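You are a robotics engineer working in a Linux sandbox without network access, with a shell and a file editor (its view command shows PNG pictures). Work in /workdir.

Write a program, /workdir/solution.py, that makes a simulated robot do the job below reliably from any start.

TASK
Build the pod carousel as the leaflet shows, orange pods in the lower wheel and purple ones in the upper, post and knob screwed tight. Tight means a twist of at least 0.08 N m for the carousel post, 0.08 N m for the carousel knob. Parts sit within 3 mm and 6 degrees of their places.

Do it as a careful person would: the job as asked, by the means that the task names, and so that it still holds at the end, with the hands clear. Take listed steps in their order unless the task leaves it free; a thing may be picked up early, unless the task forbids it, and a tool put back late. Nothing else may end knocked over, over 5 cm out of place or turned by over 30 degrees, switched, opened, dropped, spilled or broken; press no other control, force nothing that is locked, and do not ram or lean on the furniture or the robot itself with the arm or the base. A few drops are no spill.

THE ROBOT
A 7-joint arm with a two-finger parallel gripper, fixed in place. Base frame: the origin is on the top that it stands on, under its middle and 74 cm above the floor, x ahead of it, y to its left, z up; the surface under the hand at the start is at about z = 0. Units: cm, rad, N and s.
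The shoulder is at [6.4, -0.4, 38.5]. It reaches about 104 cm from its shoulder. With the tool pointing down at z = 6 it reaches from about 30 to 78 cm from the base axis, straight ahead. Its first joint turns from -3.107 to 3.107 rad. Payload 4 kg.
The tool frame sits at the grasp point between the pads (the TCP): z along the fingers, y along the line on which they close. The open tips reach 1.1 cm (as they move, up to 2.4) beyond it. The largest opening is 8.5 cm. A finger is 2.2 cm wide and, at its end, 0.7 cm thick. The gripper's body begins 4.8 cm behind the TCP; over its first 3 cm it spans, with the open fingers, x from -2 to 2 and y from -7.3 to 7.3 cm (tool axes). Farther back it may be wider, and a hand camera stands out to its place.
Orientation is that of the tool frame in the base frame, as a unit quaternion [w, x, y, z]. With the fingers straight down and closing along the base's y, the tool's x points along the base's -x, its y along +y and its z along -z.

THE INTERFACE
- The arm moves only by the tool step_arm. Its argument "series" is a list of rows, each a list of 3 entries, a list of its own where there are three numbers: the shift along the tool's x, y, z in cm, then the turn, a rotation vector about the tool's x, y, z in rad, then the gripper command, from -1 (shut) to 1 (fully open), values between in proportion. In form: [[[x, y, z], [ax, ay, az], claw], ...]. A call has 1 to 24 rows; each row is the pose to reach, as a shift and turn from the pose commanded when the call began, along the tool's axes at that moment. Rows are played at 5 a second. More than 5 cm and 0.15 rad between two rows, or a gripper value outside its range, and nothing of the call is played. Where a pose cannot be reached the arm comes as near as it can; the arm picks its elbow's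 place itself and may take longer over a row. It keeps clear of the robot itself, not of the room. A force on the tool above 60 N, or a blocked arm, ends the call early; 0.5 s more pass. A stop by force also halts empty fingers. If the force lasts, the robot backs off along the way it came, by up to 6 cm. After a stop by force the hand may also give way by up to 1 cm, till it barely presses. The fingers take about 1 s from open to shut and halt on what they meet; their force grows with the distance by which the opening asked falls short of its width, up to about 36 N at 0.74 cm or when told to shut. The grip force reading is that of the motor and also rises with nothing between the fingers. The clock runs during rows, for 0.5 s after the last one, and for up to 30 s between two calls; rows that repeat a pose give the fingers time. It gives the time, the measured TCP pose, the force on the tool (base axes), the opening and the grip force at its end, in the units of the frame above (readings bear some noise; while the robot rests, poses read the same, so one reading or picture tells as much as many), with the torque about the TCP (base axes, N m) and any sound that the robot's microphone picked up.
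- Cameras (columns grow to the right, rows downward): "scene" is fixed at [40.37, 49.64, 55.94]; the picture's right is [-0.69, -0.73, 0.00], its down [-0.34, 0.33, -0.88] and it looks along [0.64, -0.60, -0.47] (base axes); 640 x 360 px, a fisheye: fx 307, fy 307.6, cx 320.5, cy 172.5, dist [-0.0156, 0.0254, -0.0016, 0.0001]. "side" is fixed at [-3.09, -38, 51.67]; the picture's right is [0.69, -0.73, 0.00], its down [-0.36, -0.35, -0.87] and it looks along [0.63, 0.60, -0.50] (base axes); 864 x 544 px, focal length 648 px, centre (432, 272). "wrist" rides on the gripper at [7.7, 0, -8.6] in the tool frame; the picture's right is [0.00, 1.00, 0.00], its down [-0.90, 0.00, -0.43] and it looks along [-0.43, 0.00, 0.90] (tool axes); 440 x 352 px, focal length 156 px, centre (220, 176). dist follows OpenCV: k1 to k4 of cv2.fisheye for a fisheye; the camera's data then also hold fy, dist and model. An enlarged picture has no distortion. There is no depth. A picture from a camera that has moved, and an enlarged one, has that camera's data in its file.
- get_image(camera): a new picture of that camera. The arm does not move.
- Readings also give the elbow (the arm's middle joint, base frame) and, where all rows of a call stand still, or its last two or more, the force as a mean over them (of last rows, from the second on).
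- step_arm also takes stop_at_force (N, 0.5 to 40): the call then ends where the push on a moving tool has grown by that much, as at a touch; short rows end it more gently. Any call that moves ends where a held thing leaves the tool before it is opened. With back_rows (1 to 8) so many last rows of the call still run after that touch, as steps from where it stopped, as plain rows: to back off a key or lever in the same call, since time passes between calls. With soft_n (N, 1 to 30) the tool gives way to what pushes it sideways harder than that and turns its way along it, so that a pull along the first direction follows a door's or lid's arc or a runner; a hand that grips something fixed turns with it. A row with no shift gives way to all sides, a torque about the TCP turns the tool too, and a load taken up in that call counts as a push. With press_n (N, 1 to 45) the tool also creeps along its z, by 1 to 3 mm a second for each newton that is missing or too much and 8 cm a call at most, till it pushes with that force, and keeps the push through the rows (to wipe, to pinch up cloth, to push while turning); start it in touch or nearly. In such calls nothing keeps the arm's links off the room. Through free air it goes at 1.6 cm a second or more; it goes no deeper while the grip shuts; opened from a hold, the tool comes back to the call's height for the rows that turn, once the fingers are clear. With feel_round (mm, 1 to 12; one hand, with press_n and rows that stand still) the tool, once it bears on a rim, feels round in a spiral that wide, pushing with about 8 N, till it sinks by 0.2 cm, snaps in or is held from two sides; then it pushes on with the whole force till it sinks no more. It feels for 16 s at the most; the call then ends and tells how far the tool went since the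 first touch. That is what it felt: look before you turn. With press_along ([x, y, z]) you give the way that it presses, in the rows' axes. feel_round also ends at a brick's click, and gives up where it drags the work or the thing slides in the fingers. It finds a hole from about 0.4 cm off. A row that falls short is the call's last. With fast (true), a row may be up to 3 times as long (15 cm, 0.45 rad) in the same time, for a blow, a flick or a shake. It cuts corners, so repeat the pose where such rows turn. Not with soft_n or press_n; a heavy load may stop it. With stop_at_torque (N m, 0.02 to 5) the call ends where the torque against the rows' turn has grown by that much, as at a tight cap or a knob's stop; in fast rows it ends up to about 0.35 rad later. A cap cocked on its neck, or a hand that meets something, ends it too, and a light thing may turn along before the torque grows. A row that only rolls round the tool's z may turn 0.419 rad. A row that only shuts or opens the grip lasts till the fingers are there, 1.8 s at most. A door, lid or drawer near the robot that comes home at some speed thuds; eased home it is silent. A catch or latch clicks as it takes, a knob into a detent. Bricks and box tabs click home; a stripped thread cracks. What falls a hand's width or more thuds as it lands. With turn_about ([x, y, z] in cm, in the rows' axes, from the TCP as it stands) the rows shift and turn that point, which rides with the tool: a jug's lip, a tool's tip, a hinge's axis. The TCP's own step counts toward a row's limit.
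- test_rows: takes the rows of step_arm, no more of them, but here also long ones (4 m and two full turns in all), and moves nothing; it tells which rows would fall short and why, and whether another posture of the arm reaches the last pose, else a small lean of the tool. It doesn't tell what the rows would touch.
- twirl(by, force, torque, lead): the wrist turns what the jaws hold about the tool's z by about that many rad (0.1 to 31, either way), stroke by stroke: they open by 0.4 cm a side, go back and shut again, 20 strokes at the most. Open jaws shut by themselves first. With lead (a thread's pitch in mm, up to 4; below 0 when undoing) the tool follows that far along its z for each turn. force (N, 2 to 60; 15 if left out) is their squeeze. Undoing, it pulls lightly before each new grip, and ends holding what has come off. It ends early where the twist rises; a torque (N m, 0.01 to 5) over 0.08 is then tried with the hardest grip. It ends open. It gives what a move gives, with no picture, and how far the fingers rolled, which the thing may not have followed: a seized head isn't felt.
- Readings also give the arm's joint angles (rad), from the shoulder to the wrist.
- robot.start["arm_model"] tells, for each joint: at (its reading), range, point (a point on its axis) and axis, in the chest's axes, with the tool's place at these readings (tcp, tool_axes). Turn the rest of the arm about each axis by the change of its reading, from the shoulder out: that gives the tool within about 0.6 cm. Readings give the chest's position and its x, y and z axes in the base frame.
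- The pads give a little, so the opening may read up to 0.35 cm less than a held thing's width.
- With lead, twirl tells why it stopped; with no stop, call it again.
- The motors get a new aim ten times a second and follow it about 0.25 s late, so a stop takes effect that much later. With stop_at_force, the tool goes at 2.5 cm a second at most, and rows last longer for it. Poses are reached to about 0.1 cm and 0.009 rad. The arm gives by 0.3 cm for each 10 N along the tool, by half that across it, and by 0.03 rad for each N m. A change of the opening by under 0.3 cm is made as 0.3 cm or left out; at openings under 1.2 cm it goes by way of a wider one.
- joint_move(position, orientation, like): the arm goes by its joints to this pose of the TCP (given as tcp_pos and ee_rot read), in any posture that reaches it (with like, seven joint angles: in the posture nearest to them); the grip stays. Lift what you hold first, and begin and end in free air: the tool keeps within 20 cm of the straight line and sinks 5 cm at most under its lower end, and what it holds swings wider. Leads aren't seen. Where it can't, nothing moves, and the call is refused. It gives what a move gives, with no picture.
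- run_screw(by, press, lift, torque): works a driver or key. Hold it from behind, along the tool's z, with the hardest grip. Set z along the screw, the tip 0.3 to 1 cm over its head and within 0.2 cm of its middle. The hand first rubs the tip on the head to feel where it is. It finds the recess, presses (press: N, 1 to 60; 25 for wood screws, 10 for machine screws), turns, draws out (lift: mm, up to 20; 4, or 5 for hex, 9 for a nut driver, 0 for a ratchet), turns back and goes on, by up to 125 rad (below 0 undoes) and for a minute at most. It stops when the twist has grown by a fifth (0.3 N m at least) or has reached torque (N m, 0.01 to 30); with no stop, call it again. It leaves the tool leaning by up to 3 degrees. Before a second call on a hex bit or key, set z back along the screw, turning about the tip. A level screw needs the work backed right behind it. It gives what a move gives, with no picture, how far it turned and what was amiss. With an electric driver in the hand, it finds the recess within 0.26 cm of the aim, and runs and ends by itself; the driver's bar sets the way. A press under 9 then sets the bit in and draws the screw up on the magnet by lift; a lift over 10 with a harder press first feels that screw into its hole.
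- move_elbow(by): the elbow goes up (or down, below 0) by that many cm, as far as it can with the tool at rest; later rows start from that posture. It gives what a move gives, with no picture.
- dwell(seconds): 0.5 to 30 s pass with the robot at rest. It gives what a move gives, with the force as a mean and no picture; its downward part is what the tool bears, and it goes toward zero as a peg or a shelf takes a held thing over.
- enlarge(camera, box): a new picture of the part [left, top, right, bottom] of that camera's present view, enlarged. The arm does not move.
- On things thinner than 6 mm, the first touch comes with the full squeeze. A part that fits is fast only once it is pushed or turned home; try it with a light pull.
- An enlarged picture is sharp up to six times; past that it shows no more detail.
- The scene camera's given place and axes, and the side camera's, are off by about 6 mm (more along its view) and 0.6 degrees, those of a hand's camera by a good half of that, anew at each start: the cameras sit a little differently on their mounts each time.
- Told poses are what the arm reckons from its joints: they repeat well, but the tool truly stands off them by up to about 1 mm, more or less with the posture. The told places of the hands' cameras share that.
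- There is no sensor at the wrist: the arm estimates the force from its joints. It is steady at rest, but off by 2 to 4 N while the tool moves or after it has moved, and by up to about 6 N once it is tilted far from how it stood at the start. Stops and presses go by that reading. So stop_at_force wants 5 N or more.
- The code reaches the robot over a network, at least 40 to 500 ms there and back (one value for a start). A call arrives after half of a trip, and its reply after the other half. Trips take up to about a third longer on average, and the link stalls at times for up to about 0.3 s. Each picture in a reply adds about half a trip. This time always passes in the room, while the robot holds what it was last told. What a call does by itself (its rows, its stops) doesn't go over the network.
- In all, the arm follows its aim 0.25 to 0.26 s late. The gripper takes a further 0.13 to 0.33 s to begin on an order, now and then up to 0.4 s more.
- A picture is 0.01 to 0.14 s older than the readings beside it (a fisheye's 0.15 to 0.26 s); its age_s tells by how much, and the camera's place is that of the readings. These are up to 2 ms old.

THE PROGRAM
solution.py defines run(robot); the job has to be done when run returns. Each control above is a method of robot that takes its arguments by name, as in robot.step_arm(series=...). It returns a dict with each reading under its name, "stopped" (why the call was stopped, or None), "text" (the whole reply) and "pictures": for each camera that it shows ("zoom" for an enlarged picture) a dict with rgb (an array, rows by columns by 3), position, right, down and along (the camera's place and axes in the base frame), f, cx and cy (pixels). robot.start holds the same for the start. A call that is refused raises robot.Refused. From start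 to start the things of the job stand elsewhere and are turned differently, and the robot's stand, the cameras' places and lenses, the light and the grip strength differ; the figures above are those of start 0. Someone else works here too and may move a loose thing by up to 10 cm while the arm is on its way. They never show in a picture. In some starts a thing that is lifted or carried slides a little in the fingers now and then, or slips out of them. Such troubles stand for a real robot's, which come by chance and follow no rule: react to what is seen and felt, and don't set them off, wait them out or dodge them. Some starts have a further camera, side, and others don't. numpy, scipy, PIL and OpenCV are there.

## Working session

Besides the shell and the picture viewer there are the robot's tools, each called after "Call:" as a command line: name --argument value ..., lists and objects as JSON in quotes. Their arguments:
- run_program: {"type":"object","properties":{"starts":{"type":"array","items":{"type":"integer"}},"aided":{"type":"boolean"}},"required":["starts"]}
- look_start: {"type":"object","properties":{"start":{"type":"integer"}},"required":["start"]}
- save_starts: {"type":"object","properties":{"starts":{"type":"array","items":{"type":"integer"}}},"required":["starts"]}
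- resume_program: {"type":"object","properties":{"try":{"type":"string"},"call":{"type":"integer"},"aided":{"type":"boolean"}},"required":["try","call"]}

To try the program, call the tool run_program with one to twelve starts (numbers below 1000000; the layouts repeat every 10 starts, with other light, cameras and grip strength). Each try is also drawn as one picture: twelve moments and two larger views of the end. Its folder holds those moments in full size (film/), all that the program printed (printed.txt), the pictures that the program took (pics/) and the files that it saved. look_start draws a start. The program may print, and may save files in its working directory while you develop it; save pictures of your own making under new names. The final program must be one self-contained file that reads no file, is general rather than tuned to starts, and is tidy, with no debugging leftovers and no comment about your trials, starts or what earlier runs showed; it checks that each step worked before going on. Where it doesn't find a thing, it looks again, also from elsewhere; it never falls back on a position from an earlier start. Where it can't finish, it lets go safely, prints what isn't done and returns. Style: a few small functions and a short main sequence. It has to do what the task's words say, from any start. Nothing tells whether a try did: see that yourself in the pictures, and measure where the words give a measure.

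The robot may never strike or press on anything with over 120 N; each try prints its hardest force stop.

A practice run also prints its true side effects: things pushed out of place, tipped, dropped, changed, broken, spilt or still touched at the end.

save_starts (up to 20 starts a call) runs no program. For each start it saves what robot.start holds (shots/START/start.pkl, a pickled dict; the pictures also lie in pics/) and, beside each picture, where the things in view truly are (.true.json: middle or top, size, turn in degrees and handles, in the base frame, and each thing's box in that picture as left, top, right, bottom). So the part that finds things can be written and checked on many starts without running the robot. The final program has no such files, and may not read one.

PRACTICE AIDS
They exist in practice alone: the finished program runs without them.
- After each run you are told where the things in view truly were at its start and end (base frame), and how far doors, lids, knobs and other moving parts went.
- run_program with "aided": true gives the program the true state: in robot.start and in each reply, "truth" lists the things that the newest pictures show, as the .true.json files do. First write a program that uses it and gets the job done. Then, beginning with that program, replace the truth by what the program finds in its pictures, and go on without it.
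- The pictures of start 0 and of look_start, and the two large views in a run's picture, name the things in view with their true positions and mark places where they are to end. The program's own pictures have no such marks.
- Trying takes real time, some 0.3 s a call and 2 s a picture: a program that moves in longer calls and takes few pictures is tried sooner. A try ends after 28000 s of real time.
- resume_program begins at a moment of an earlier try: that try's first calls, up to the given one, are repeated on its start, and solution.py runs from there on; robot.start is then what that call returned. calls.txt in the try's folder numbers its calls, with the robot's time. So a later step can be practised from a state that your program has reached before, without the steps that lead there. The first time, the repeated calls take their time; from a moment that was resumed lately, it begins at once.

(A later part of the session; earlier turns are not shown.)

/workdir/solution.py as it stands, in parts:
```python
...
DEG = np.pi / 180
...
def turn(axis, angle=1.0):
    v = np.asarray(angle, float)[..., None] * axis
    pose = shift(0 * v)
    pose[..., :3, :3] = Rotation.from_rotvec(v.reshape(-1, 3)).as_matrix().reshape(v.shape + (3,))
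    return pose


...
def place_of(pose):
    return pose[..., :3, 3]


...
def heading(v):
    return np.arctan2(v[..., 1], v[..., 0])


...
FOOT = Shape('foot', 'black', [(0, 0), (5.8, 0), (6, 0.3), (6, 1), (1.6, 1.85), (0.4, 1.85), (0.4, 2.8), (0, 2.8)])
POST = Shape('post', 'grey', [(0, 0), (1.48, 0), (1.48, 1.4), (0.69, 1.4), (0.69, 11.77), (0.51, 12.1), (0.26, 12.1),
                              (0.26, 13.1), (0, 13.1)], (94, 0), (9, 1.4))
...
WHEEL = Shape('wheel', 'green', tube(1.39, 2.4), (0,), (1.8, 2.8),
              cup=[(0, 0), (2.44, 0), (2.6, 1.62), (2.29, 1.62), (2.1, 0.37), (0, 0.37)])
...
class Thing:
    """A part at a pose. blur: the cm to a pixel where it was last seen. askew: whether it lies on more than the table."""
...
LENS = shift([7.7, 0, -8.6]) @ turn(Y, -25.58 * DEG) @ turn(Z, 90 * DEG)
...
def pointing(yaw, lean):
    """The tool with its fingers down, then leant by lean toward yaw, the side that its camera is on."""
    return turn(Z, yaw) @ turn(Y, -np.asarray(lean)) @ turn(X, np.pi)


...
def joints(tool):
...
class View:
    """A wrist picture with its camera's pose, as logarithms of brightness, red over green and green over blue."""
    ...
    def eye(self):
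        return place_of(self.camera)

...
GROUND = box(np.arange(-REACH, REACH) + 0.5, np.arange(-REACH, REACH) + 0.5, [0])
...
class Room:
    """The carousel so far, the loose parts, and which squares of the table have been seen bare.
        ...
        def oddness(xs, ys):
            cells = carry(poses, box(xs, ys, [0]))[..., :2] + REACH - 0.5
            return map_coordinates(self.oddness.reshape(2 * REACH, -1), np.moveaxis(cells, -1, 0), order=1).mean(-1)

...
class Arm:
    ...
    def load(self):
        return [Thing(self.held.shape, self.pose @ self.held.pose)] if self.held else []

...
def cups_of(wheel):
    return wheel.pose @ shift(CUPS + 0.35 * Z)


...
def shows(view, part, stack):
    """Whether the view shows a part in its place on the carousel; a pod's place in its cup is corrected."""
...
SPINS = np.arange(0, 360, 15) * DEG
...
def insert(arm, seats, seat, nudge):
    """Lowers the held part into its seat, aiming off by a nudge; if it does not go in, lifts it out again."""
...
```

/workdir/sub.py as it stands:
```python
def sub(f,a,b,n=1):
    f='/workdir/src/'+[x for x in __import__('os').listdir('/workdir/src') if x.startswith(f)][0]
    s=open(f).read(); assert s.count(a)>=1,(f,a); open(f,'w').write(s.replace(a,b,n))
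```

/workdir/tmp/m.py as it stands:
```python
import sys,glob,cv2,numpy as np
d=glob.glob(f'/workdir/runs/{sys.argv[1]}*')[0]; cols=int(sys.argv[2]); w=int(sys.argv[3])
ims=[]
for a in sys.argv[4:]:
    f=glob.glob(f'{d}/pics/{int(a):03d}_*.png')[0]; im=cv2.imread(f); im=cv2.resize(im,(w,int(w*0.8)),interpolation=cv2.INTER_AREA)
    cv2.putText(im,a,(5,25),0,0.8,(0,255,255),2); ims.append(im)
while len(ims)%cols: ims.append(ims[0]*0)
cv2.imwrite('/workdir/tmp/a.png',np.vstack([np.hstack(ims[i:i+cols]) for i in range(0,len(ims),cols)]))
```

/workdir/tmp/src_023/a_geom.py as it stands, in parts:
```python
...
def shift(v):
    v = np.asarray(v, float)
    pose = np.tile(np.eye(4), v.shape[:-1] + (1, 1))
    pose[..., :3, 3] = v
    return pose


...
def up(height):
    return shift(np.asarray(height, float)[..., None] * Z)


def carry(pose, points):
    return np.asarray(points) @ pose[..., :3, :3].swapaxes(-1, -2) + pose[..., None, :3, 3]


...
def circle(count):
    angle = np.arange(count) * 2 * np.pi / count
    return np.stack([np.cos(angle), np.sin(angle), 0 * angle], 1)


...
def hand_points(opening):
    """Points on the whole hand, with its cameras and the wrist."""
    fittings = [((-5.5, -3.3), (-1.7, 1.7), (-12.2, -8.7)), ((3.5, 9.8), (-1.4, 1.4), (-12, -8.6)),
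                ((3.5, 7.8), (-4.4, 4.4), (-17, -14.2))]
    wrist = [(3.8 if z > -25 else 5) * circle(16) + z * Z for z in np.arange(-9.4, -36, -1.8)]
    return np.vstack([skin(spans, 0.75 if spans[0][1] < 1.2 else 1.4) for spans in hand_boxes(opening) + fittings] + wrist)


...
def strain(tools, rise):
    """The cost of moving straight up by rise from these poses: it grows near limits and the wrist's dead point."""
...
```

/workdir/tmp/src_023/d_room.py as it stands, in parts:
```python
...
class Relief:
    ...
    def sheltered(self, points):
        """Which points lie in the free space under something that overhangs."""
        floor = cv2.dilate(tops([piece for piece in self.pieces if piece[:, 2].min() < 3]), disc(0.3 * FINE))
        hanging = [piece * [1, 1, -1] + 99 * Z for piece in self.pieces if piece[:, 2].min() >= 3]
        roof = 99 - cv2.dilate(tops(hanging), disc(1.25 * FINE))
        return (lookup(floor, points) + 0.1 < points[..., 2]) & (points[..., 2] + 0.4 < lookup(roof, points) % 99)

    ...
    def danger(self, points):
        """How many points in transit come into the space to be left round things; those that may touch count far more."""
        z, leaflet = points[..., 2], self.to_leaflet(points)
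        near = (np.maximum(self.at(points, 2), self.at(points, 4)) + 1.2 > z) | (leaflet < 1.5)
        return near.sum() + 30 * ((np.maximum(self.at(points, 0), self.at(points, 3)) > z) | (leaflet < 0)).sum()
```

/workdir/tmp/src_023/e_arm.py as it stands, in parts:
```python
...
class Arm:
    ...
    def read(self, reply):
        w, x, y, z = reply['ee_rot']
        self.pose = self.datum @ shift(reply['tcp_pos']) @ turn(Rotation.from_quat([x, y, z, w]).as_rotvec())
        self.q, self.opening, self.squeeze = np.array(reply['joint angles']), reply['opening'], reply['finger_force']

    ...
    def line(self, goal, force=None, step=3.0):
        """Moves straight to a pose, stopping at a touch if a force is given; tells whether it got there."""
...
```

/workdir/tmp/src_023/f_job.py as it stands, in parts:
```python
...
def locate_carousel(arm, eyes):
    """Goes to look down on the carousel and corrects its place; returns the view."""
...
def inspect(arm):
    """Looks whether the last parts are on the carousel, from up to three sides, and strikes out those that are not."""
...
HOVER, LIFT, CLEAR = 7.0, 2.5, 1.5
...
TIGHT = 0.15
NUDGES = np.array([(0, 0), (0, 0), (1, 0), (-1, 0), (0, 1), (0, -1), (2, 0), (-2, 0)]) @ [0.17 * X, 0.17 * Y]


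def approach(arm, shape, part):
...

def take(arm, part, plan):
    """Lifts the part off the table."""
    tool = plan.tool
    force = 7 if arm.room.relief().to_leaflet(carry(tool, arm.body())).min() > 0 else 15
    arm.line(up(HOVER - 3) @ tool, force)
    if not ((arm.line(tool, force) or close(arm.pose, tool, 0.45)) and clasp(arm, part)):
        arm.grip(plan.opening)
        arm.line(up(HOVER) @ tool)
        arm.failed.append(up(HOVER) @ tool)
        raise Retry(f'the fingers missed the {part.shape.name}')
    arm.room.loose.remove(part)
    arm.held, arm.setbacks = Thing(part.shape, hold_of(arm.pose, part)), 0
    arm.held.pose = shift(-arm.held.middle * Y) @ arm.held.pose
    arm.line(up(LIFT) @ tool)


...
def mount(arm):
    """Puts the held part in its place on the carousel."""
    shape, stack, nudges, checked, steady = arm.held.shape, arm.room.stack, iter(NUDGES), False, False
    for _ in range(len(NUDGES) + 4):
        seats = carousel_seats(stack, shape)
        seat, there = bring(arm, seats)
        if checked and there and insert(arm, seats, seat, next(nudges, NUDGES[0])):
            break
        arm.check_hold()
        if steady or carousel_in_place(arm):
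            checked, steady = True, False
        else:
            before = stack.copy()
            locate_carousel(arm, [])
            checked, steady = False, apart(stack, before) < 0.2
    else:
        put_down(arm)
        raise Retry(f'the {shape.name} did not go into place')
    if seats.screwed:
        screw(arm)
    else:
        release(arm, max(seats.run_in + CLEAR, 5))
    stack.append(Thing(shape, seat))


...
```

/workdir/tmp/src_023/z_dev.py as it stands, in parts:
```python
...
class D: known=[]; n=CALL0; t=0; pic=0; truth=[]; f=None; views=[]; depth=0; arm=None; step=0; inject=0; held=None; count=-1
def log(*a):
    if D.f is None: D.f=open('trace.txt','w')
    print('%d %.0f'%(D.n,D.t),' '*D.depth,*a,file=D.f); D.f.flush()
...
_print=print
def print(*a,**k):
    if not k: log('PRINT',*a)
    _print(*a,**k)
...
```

View /workdir/tmp/a.png

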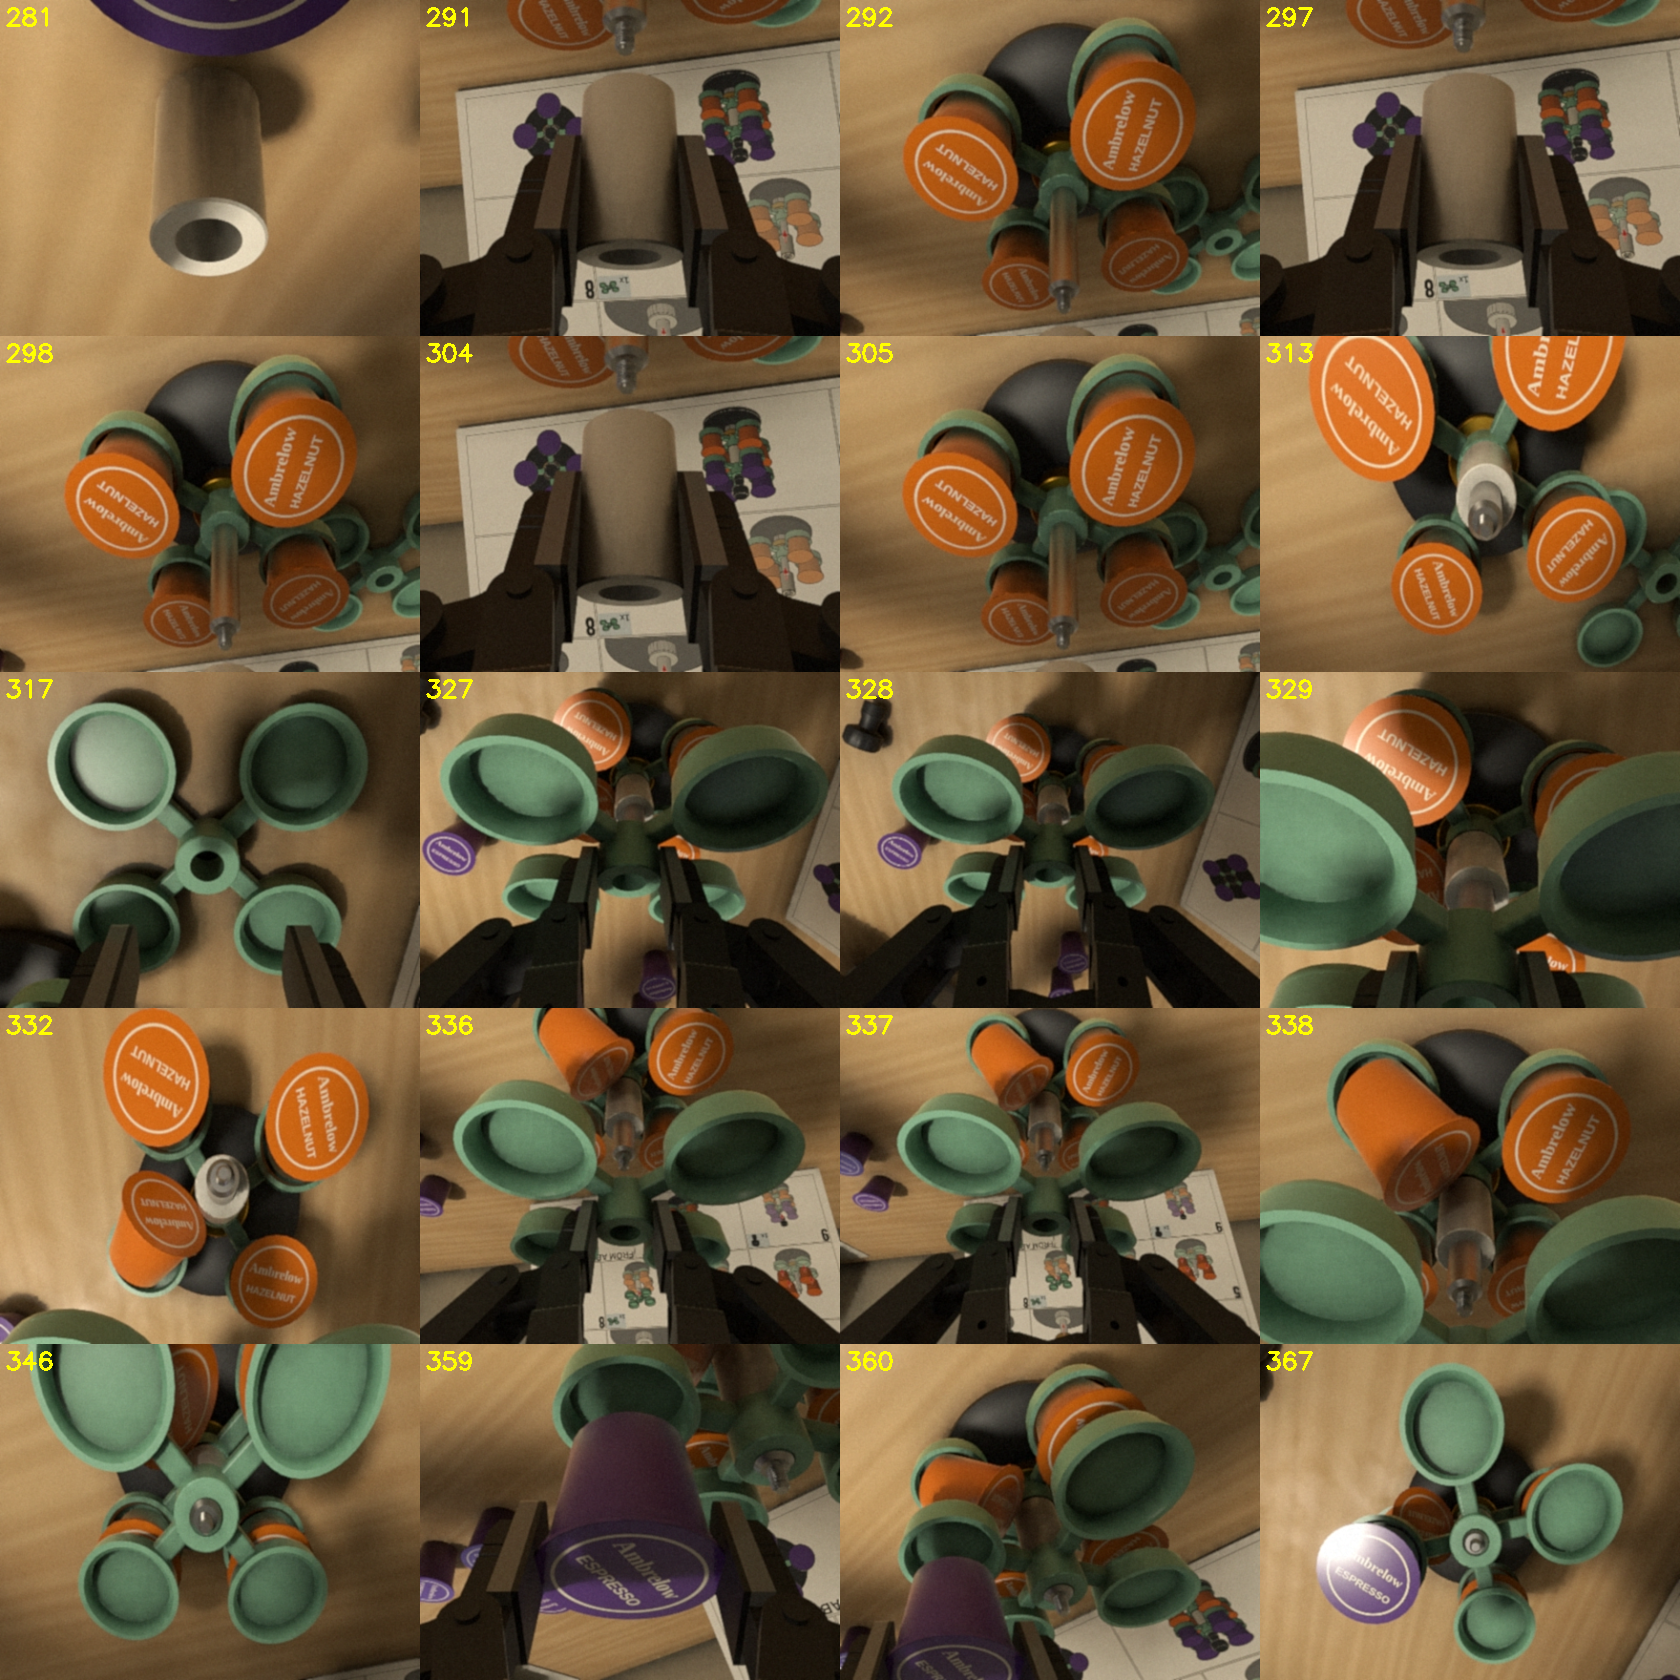

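```bash
cd /workdir && cat runs/024_start136/pics/317_zoom.json; echo; cat > tmp/t70.py <<'E'
import sys,json,glob
sys.path.insert(0,'/workdir')
from solution import *
d='/workdir/runs/024_start136/pics/'
def V(n):
    f=glob.glob(d+f'{n:03d}_*.json')[0]; P=json.load(open(f)); P['rgb']=cv2.imread(f[:-5]+'.png')[:,:,::-1].copy()
    v=View(P,np.eye(4),4); v.tool=v.told@inv(LENS); v.rgb=P['rgb']; return v
if __name__=='__main__':
  for n in (276,291,305,313,316,317,327,332,336,346):
    v=V(n); t=v.tool
    print(n,place_of(t).round(1),'z',t[:3,2].round(2),'x',t[:3,0].round(2),'q',joints(t).round(2))
E
python tmp/t70.py; python tmp/m.py 024_start136 2 800 313 316 329 332
```

```text
{"position": [72.57, 16.59, 18.94], "right": [0.709, -0.7052, -0.0008], "down": [-0.6365, -0.6404, 0.4298], "along": [-0.3035, -0.3043, -0.9029], "f": 451.8, "cx": 215.1, "cy": 207.1, "age_s": 0.028}
276 [47.8  9.5 24.1] z [ 0. -0. -1.] x [0.94 0.34 0.  ] q [0.22 0.48 0.   1.82 0.   0.84 0.12]
291 [52.  11.6 20.2] z [ 0.25 -0.43 -0.87] x [-0.43  0.75 -0.5 ] q [0.58 0.67 0.   1.8  0.73 0.85 0.97]
305 [52.  11.6 20.1] z [ 0.25 -0.43 -0.87] x [-0.43  0.75 -0.5 ] q [0.58 0.67 0.   1.8  0.73 0.85 0.97]
313 [54.9  6.6 27.7] z [ 0.21 -0.37 -0.91] x [-0.45  0.78 -0.42] q [0.4  0.52 0.   1.7  0.55 0.93 1.36]
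316 [67.1 11.1 10.3] z [ 0.  0. -1.] x [0.71 0.71 0.  ] q [ 0.18  1.05  0.    1.14 -0.    0.95  0.61]
317 [67.1 11.1 10.3] z [ 0.  0. -1.] x [0.71 0.71 0.  ] q [ 0.18  1.05  0.    1.14 -0.    0.95  0.61]
327 [52.2 11.1 19.8] z [ 0.  0. -1.] x [0.71 0.7  0.  ] q [ 0.23  0.63  0.    1.71 -0.    0.8   0.54]
332 [43.6  3.8 24. ] z [ 0. -0. -1.] x [ 0.77  0.64 -0.  ] q [0.1  0.39 0.   1.98 0.   0.77 0.59]
336 [51.8 10.9 19.9] z [ 0.18 -0.31 -0.93] x [-0.48  0.8  -0.36] q [0.47 0.63 0.   1.8  0.55 0.77 1.23]
346 [54.7  5.9 27.7] z [ 0.21 -0.37 -0.91] x [-0.45  0.79 -0.42] q [0.39 0.52 0.   1.71 0.55 0.92 1.37]
```

View /workdir/tmp/a.png

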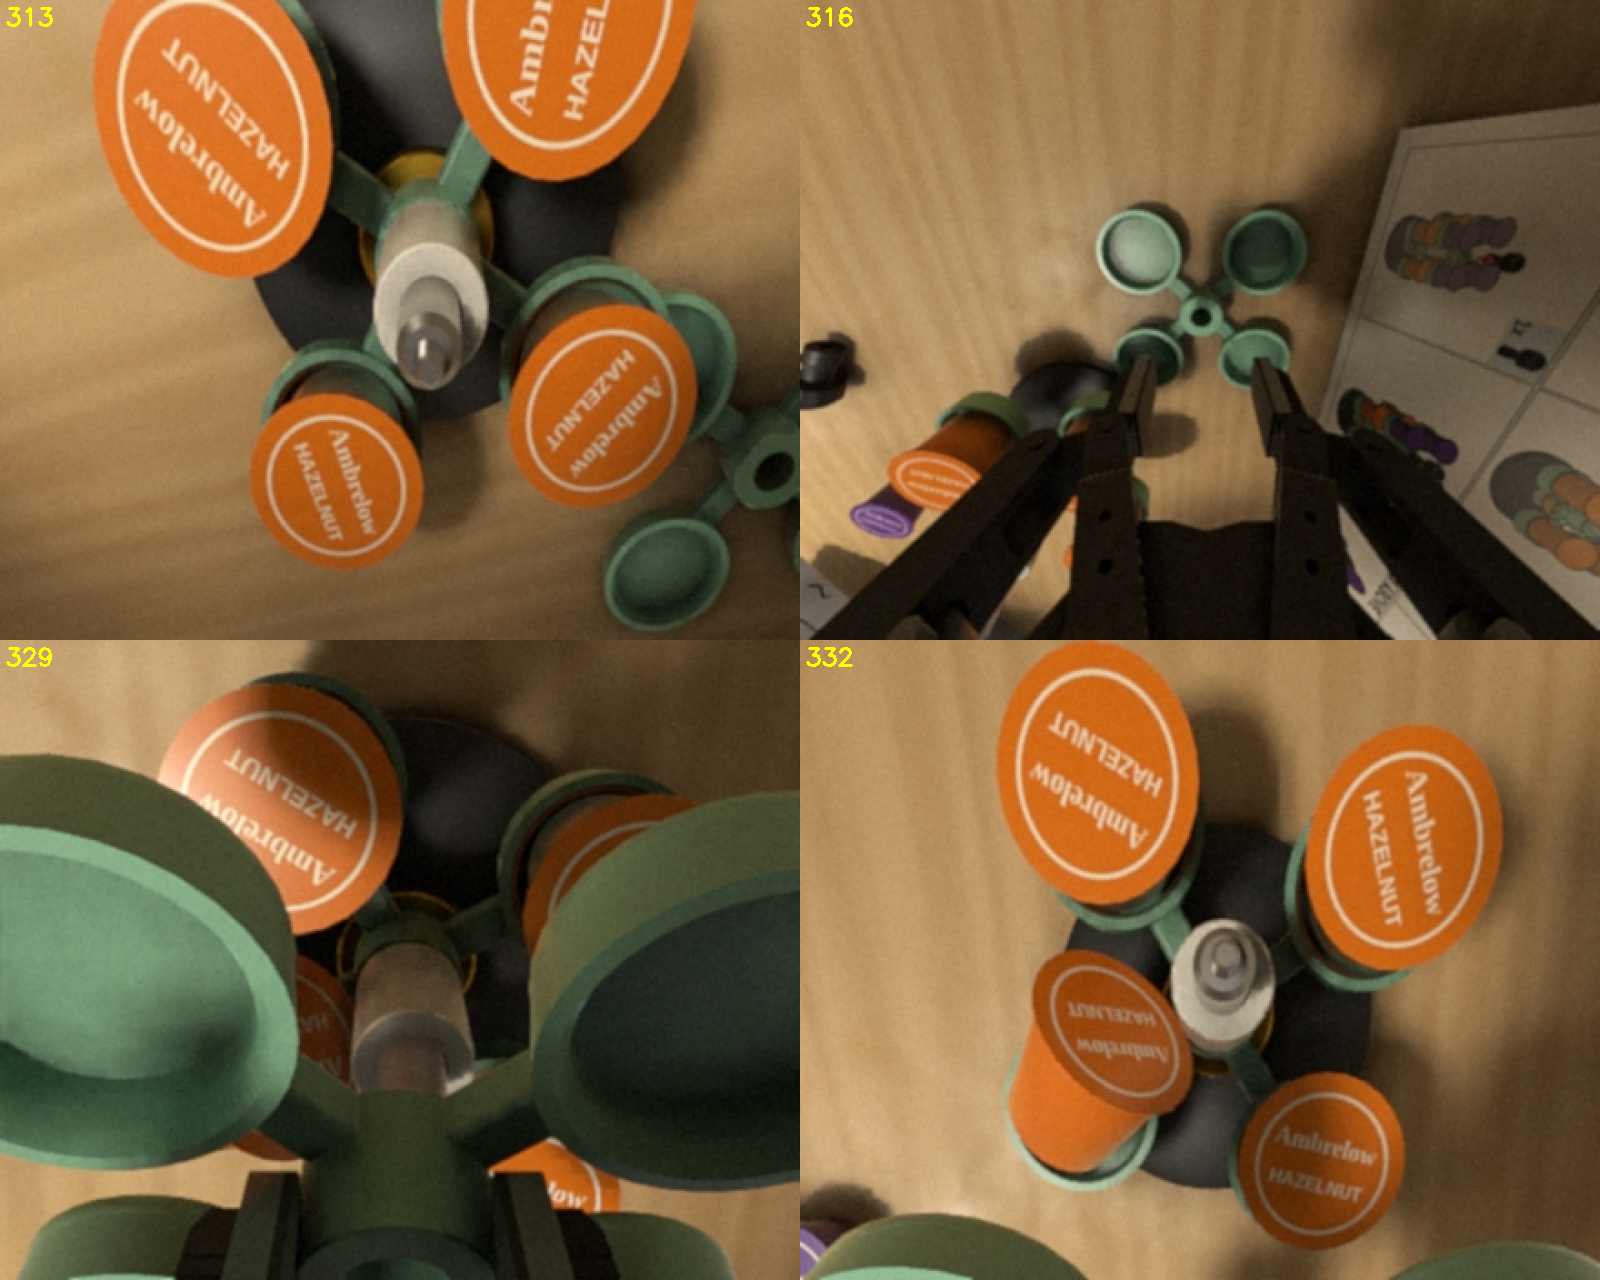

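```bash
cd /workdir && cat src/z_dev.py && cat build.py && cat tmp/x61.py && cat sub.py && ls src
```

```text
# ---- development harness (never part of the final program)
import pickle, zlib, base64, time, traceback, io, json
np.set_printoptions(precision=2, suppress=True, linewidth=200)
NAMES={'carousel foot':FOOT,'carousel post':POST,'brass bearing':BEARING,'pod wheel':WHEEL,'spacer sleeve':SLEEVE,'carousel knob':KNOB,'hazelnut coffee pod':ORANGE,'espresso coffee pod':PURPLE}
class D: known=[]; n=CALL0; t=0; pic=0; truth=[]; f=None; views=[]; depth=0; arm=None; step=0; inject=0; held=None; count=-1
def log(*a):
    if D.f is None: D.f=open('trace.txt','w')
    print('%d %.0f'%(D.n,D.t),' '*D.depth,*a,file=D.f); D.f.flush()
def moved(T):
    for t in T:
        c=[k for k in D.known if k['name']==t['name']]
        k=min(c,key=lambda k:norm(np.subtract(k['centre'],t['centre']))) if c else None
        d=norm(np.subtract(k['centre'],t['centre'])) if k else 99
        if t['name'] not in NAMES and 'leaflet' not in t['name']: continue
        if d>0.45 and t['centre'][2]<2.3 or d>.25 and 'foot' in t['name']:
            log('TRUTH',t['name'],t['centre'],'tilt',t.get('tilt'),'nearest known',k and k['centre']); D.known.insert(0,t)
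            if k and len(c)==1 and 'pod' not in t['name']: D.known.remove(k)
class Proxy:
    def __init__(s,r): s._r=r; s.start=r.start; s.Refused=r.Refused
    def __getattr__(s,name):
        def call(**k):
            a=D.arm
            if D.inject and a and name in('joint_move','step_arm'):
                if a.held is not D.held: D.held=a.held; D.count=D.rng.integers(2,5) if a.held and D.rng.random()<D.inject else -1
                D.count-=1
                if D.count==0 and a.held and norm((a.load[0].middle-a.room.stack[0].middle)[:2])>13 and a.load[0].middle[2]<14:
                    log('INJECT drop',show(a.load[0]))
                    for c in((a.opening+1.2)/4.25-1,a.claw): s._r.step_arm(series=[[[0,0,0],[0,0,0],float(c)]]*2); D.n+=1
            try: r=getattr(s._r,name)(**k)
            except s._r.Refused as e:
                D.n+=1; log('REFUSED',name,np.array(k.get('position',0)),np.array(k.get('like',0)),D.arm.q,str(e)[:20]); raise
            D.n+=1; D.t=r.get('time',D.t)
            if r.get('truth'): D.truth=r['truth']; moved(D.truth)
            if name in('get_image','enlarge'): D.pic+=1
            else:
                extra=' '.join(f'{a}={b}' for a,b in k.items() if a not in('series','position','orientation','like'))
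                first=r['text'].split('\n')[0]
                note=(r['stopped'] or '')+(' | '+r['text'].split('time:')[0].replace('\n',' ')[:260] if not first.startswith('time') else '')
                if name=='twirl': note+=' rolled %s '%r.get('fingers rolled')+' '.join(l for l in r['text'].split('\n') if l.startswith(('torque','strokes','sound')))
                elif 'sound' in r['text'] or 'left the' in r['text']: note+=' ## '+' '.join(l for l in r['text'].split('\n') if 'sound' in l or 'left the' in l)
                log('.',name[:5],extra,'p',np.array(r['tcp_pos']),'F',np.array(r['contact_force']).round(1),'o',r['opening'],'g',r['finger_force'],note)
            if TEST and name=='twirl' and k['by']>0 and 'rose to the torque' in r['text']:
                log('TEST before',[(t['name'][9:],t['yaw']) for t in D.truth if 'carousel' in t['name']]); call(by=-0.7,force=40,torque=0.08,lead=-k['lead'])
                log('TEST after',[(t['name'][9:],t['yaw']) for t in D.truth if 'carousel' in t['name']])
            return r
        return call
def desc(T): return 'yaw%d lean%d'%(np.degrees(heading(np.cross(Z,T[:3,1]))),np.degrees(np.arctan2(T[2,0],-T[2,2])).round())
def err(thing):
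    c=[t for t in D.truth if NAMES.get(t['name']) is thing.shape]
    if not c: return ''
    t=min(c,key=lambda t:norm(thing.middle-t['centre']))
    return 'err%s tilt %.0f/%s'%(thing.middle-t['centre'],np.degrees(np.arccos(thing.pose[2,2].clip(-1,1))),t.get('tilt'))+(' yaw %.0f/%s'%(np.degrees(heading(thing.pose[:3,0]))%90,round(t['yaw']%90)) if thing.shape is WHEEL else '')
def show(v):
    if isinstance(v,Thing): return '<%s %s m%.2f>'%(v.shape.name,v.middle,v.match)
    if isinstance(v,Shape): return v.name
    if isinstance(v,Plan): return show(v.tool)+' o%.1f'%v.opening+('' if close(v.entry,v.tool) else ' from %s'%v.entry[:3,3])
    if isinstance(v,np.ndarray) and v.shape==(4,4): return '%s %s'%(v[:3,3],desc(v))
    if isinstance(v,(tuple,list)): return '('+', '.join(map(show,v[:8]))+')'
    if isinstance(v,(float,np.floating)): return '%.2f'%v
    if isinstance(v,(np.ndarray,int,bool,str,np.bool_)) or v is None: return str(v)[:60]
    return ''
def traced(name,after=None):
    if name not in globals(): return
    f=globals()[name]
    def g(*a,**k):
        log(name,*filter(None,map(show,a))); D.depth+=1
        try: r=f(*a,**k)
        except Exception as e: D.depth-=1; log('!!',name,type(e).__name__,e); raise
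        D.depth-=1
        if r is not None or after: log('=',name,show(r),after(r,*a) if after else '')
        return r
    globals()[name]=g
_pic=Arm.picture
def picture(self,*a,**k):
    v=_pic(self,*a,**k); v.number=D.pic
    D.views.append(dict(n=D.n,pic=D.pic,tool=v.tool,opening=v.opening,told=v.told,camera=v.camera,truth=D.truth,fits=[],step=D.step,
        load=[(t.shape.name,t.pose) for t in self.load],stack=[(t.shape.name,t.pose) for t in self.room.stack],loose=[(t.shape.name,t.pose) for t in self.room.loose],wood=self.room.wood)); v.record=D.views[-1]
    return v
Arm.picture=picture
_fit=fit
def fit(view,things,*a,**k):
    before=[(t.shape.name,t.pose) for t in things]
    m=_fit(view,things,*a,**k)
    if hasattr(view,'record'): view.record['fits'].append((m,[(t.shape.name,t.pose) for t in things],before))
    D.match=m
    return m
for _n in 'bring find_foot examine take set_aside screw mount release search plan_grasp plan_pull pull_out approach lower inspect insert in_the_way stand_clear let_down look_after look_round trace_carousel explain_askew'.split(): traced(_n)
traced('calibrate',lambda r,arm,foot:'mount %s %s datum %.2f foot %s'%(arm.mount[:3,3],np.degrees(rotvec(arm.mount)),arm.datum[2,3],err(foot)))
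traced('survey',lambda r,arm:'; '.join(map(show,arm.room.loose))+' leaflet %s'%[p[:2,3] for p in arm.room.leaflets])
traced('confirm',lambda r,*a:'pic%d m%.2f '%(D.pic,D.match)+(err(r) if r else ''))
check_hold=Arm.check_hold; traced('check_hold',lambda r,arm,*a:'pic%d hold %s axis %s '%(D.pic,arm.held.middle,arm.held.pose[:3,2])+err(arm.load[0])); Arm.check_hold=check_hold
_mh=Arm.possible_holds
def possible_holds(s,*a): r=_mh(s,*a); log('measure %.2f %.2f %.2f'%(r[0][0],r[1][0],max([x[0] for x in r[2:]] or [0]))); return r
Arm.possible_holds=possible_holds
for _n in('carousel_in_place','locate_carousel'): traced(_n,lambda r,arm,*a:'pic%d m%.2f %s '%(D.pic,D.match,arm.room.stack[0].pose[:2,3])+' '.join(err(t) for t in arm.room.stack if t.shape in(FOOT,WHEEL)))
_shows=shows
def shows(view,part,*a):
    r=_shows(view,part,*a); log('shows',part.shape.name,'%.2f'%D.match,err(part)); return r
class Pick(pickle.Pickler):
    def persistent_id(s,o): return o.name if isinstance(o,Shape) else None
    def reducer_override(s,o):
        return NotImplemented
def dump(arm):
    pack=lambda v:('T',v.shape.name,v.pose,{k:w for k,w in v.__dict__.items() if k not in('shape','pose')}) if isinstance(v,Thing) else ('S',v.name) if isinstance(v,Shape) else ('L',type(v).__name__,[pack(w) for w in v]) if isinstance(v,(list,set)) else ('V',v.astype(np.float32) if isinstance(v,np.ndarray) and v.size>999 and v.dtype==float else v)
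    return zlib.compress(pickle.dumps([{k:pack(v) for k,v in o.__dict__.items() if k not in('robot','room')} for o in(arm,arm.room)]))
def undump(b,arm):
    BY={s.name:s for s in SHAPES}
    un=lambda v:Thing(BY[v[1]],v[2],**v[3]) if v[0]=='T' else BY[v[1]] if v[0]=='S' else {'list':list,'set':set}[v[1]](map(un,v[2])) if v[0]=='L' else v[1]
    for o,d in zip((arm,arm.room),pickle.loads(zlib.decompress(b))): o.__dict__.update({k:un(v) for k,v in d.items()})
class Halt(BaseException): pass
_advance,_build=advance,build
def build(arm):
    D.arm=arm
    if STATE: undump(base64.b64decode(STATE),arm)
    _build(arm)
def advance(arm,shape,*a):
    if D.step!=len(arm.room.stack) and not arm.held:
        D.step=len(arm.room.stack); open('state_%d_call%d.bin'%(D.step,D.n),'wb').write(dump(arm))
    if D.step>UNTIL: raise Halt
    log('======== advance',D.step,shape.name,'cpu %.0f'%time.process_time())
    return _advance(arm,shape,*a)
_print=print
def print(*a,**k):
    if not k: log('PRINT',*a)
    _print(*a,**k)
_run=run
def run(robot):
    D.known=list(robot.start.get('truth',[])); P=Proxy(robot)
    crc=0 if STATE else zlib.crc32(robot.start['pictures']['wrist']['rgb'].tobytes()); D.rng=np.random.default_rng(crc)
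    D.inject=INJECT if crc%100<SHARE else 0; log('inject',D.inject)
    try: _run(P)
    except Halt: pass
    except Exception: print(traceback.format_exc()[-1500:])
    print('calls',D.n,'pics',D.pic,'time',D.t,'cpu %.0f'%time.process_time())
    pickle.dump(D.views,open('views.pkl','wb'))
"""build.py [final] | [dev] [resume RUN STEP] [until N] [extra FILE]"""
import sys,glob,base64,zlib
a=sys.argv[1:]
src=''.join(open(f).read() for f in sorted(glob.glob('/workdir/src/[a-y]_*.py')))
if 'final' not in a:
    state='None'; until=int(a[a.index('until')+1]) if 'until' in a else 99
    if 'resume' in a:
        i=a.index('resume'); f=glob.glob(f'/workdir/runs/{a[i+1]}*/state_{a[i+2]}_call*.bin')[0]; print(f)
        state=repr(base64.b64encode(open(f,'rb').read()).decode()); state+='\nCALL0='+f.split('_call')[1][:-4]
    i=a.index('inject') if 'inject' in a else 0; src+='\nINJECT,SHARE=%s,%s\nTEST=%s'%(*(a[i+1:i+3] if i else (0,0)),'test' in a)
    src+=f'\n\nCALL0=0\nSTATE={state}\nUNTIL={until}\n'+open('/workdir/src/z_dev.py').read()
    if 'extra' in a: src+=open(a[a.index('extra')+1]).read()
open('/workdir/solution.py','w').write(src)
compile(src,'solution.py','exec')

_take=take; DONE=set()
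def take(arm,part,plan):
    _take(arm,part,plan); first=part.shape not in DONE; DONE.add(part.shape)
    if not D.inject and first and D.rng.random()<0.3:
        arm.setbacks=9; raise Retry('forced let_down')
def sub(f,a,b,n=1):
    f='/workdir/src/'+[x for x in __import__('os').listdir('/workdir/src') if x.startswith(f)][0]
    s=open(f).read(); assert s.count(a)>=1,(f,a); open(f,'w').write(s.replace(a,b,n))
a_geom.py
b_see.py
c_find.py
d_room.py
e_arm.py
f_job.py
z_dev.py
```

```bash
cd /workdir && python - <<'E'
exec(open('sub.py').read())
sub('f','''def take(arm, part, plan):''','''def lift(arm):
    """Raises the held part a little, first drawing it out from under whatever hangs over it."""
    relief, hull = arm.room.relief(), carry(arm.held.pose, arm.held.shape.hull)
    if relief.sheltered(carry(arm.aim, hull)).any():
        body, tools = np.vstack([hull, hand_points(round(arm.opening, 1))]), shift(SIDESTEPS + 0.6 * Z) @ arm.aim
        cost = [relief.danger(carry(tool, body)) for tool in tools] + norm(SIDESTEPS, axis=1) + strain(tools, HOVER)
        for tool in tools[[0, cost.argmin()]]:
            arm.line(tool)
    arm.line(up(LIFT) @ arm.aim)


def take(arm, part, plan):''')
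sub('f','''@ arm.held.pose
    arm.line(up(LIFT) @ tool)
''','''@ arm.held.pose
    lift(arm)
''')
sub('f','''(2, 0), (-2, 0)]) @ [0.17 * X, 0.17 * Y]
''','''(2, 0), (-2, 0)]) @ [0.17 * X, 0.17 * Y]
SIDESTEPS = np.vstack([radius * circle(16) for radius in np.arange(0, 4, 0.6)])
''')
sub('f','''            before = stack.copy()
            locate_carousel(arm, [])
''','''            before = stack.copy()
            inspect(arm)
''')
E
grep -n "room.stack\[k\], room.stack" src/*.py; grep -n "^def inspect" src/*.py
```

```text
src/f_job.py:235:        doubtful = {k for k in doubtful if not shows(view, room.stack[k], room.stack)}
src/f_job.py:228:def inspect(arm):
```

```bash
cd /workdir && export OMP_NUM_THREADS=1 && python - <<'E'
exec(open('sub.py').read())
sub('f','''shows(view, room.stack[k], room.stack)}''','''shows(view, room.stack[k], room.stack + arm.load)}''')
E
cat > tmp/x71.py <<'E'

_search,_seats,_lift=search,carousel_seats,lift
def search(arm,shape):
    W=[t for t in arm.room.loose if t.shape is WHEEL]
    if shape is WHEEL and len(W)==2: return max(W,key=lambda t:norm(t.middle-arm.room.stack[0].middle))
    return _search(arm,shape)
def carousel_seats(stack,shape):
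    s=_seats(stack,shape); W=[t for t in D.arm.room.loose if t.shape is WHEEL]
    if shape is WHEEL and W and not any(t.shape is WHEEL for t in stack):
        w=min(W,key=lambda t:norm(t.middle-stack[0].middle)); c=min(place_of(cups_of(w)),key=lambda c:norm(c-stack[0].middle))
        s.poses=shift(place_of(s.poses[0]))@turn(Z,heading(c-stack[0].middle)-0.12+SPINS[::6]); s.costs=np.zeros(4)
    return s
def lift(arm):
    if D.mode is None: D.mode=D.crc%2; log('MODE sidestep',D.mode); _print('sidestep',D.mode)
    if not D.mode: return arm.line(up(LIFT)@arm.aim)
    a=arm.aim; _lift(arm); log('LIFT',arm.held.shape.name,place_of(arm.aim-a))
D.mode=None
_run2=run
def run(robot):
    D.crc=zlib.crc32(robot.start['pictures']['wrist']['rgb'].tobytes()); _run2(robot)
E
cat > tmp/t71.py <<'E'
import sys; sys.path.insert(0,'/workdir')
from solution import *
import time
foot=Thing(FOOT,shift([52.3,11.2,0])); w=Thing(WHEEL,shift([52.3,11.2,4.45])@turn(Z,-11*DEG))
stack=[foot,Thing(POST,shift([52.3,11.2,1.85])),w]+[Thing(ORANGE,c) for c in cups_of(w)]
room=Room(stack,None); room.oddness[:]=0; room.table=np.ones(len(GROUND),bool)
class A: pass
a=A(); a.room=room; a.aim=shift([67.2,11.3,2.5])@pointing(45*DEG,0); a.opening=2.6
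a.held=Thing(WHEEL,inv(a.aim)@shift([67.2,11.3,0]))
def line(g,*k): print(place_of(g)); a.aim=g
a.line=line
t=time.time(); lift(a); print(time.time()-t)
a.aim=shift([70.2,11.3,2.5])@pointing(45*DEG,0); lift(a)
E
python build.py final && python tmp/t71.py && python build.py dev until 12 extra tmp/x71.py
```

```text
[67.2 11.3  3.1]
[69.41731088 12.21844024  3.1       ]
[69.41731088 12.21844024  5.6       ]
0.0804600715637207
[70.2 11.3  5. ]
```

```bash
cd /workdir && python build.py dev until 10 extra tmp/x71.py
```

```text
(no output)
```

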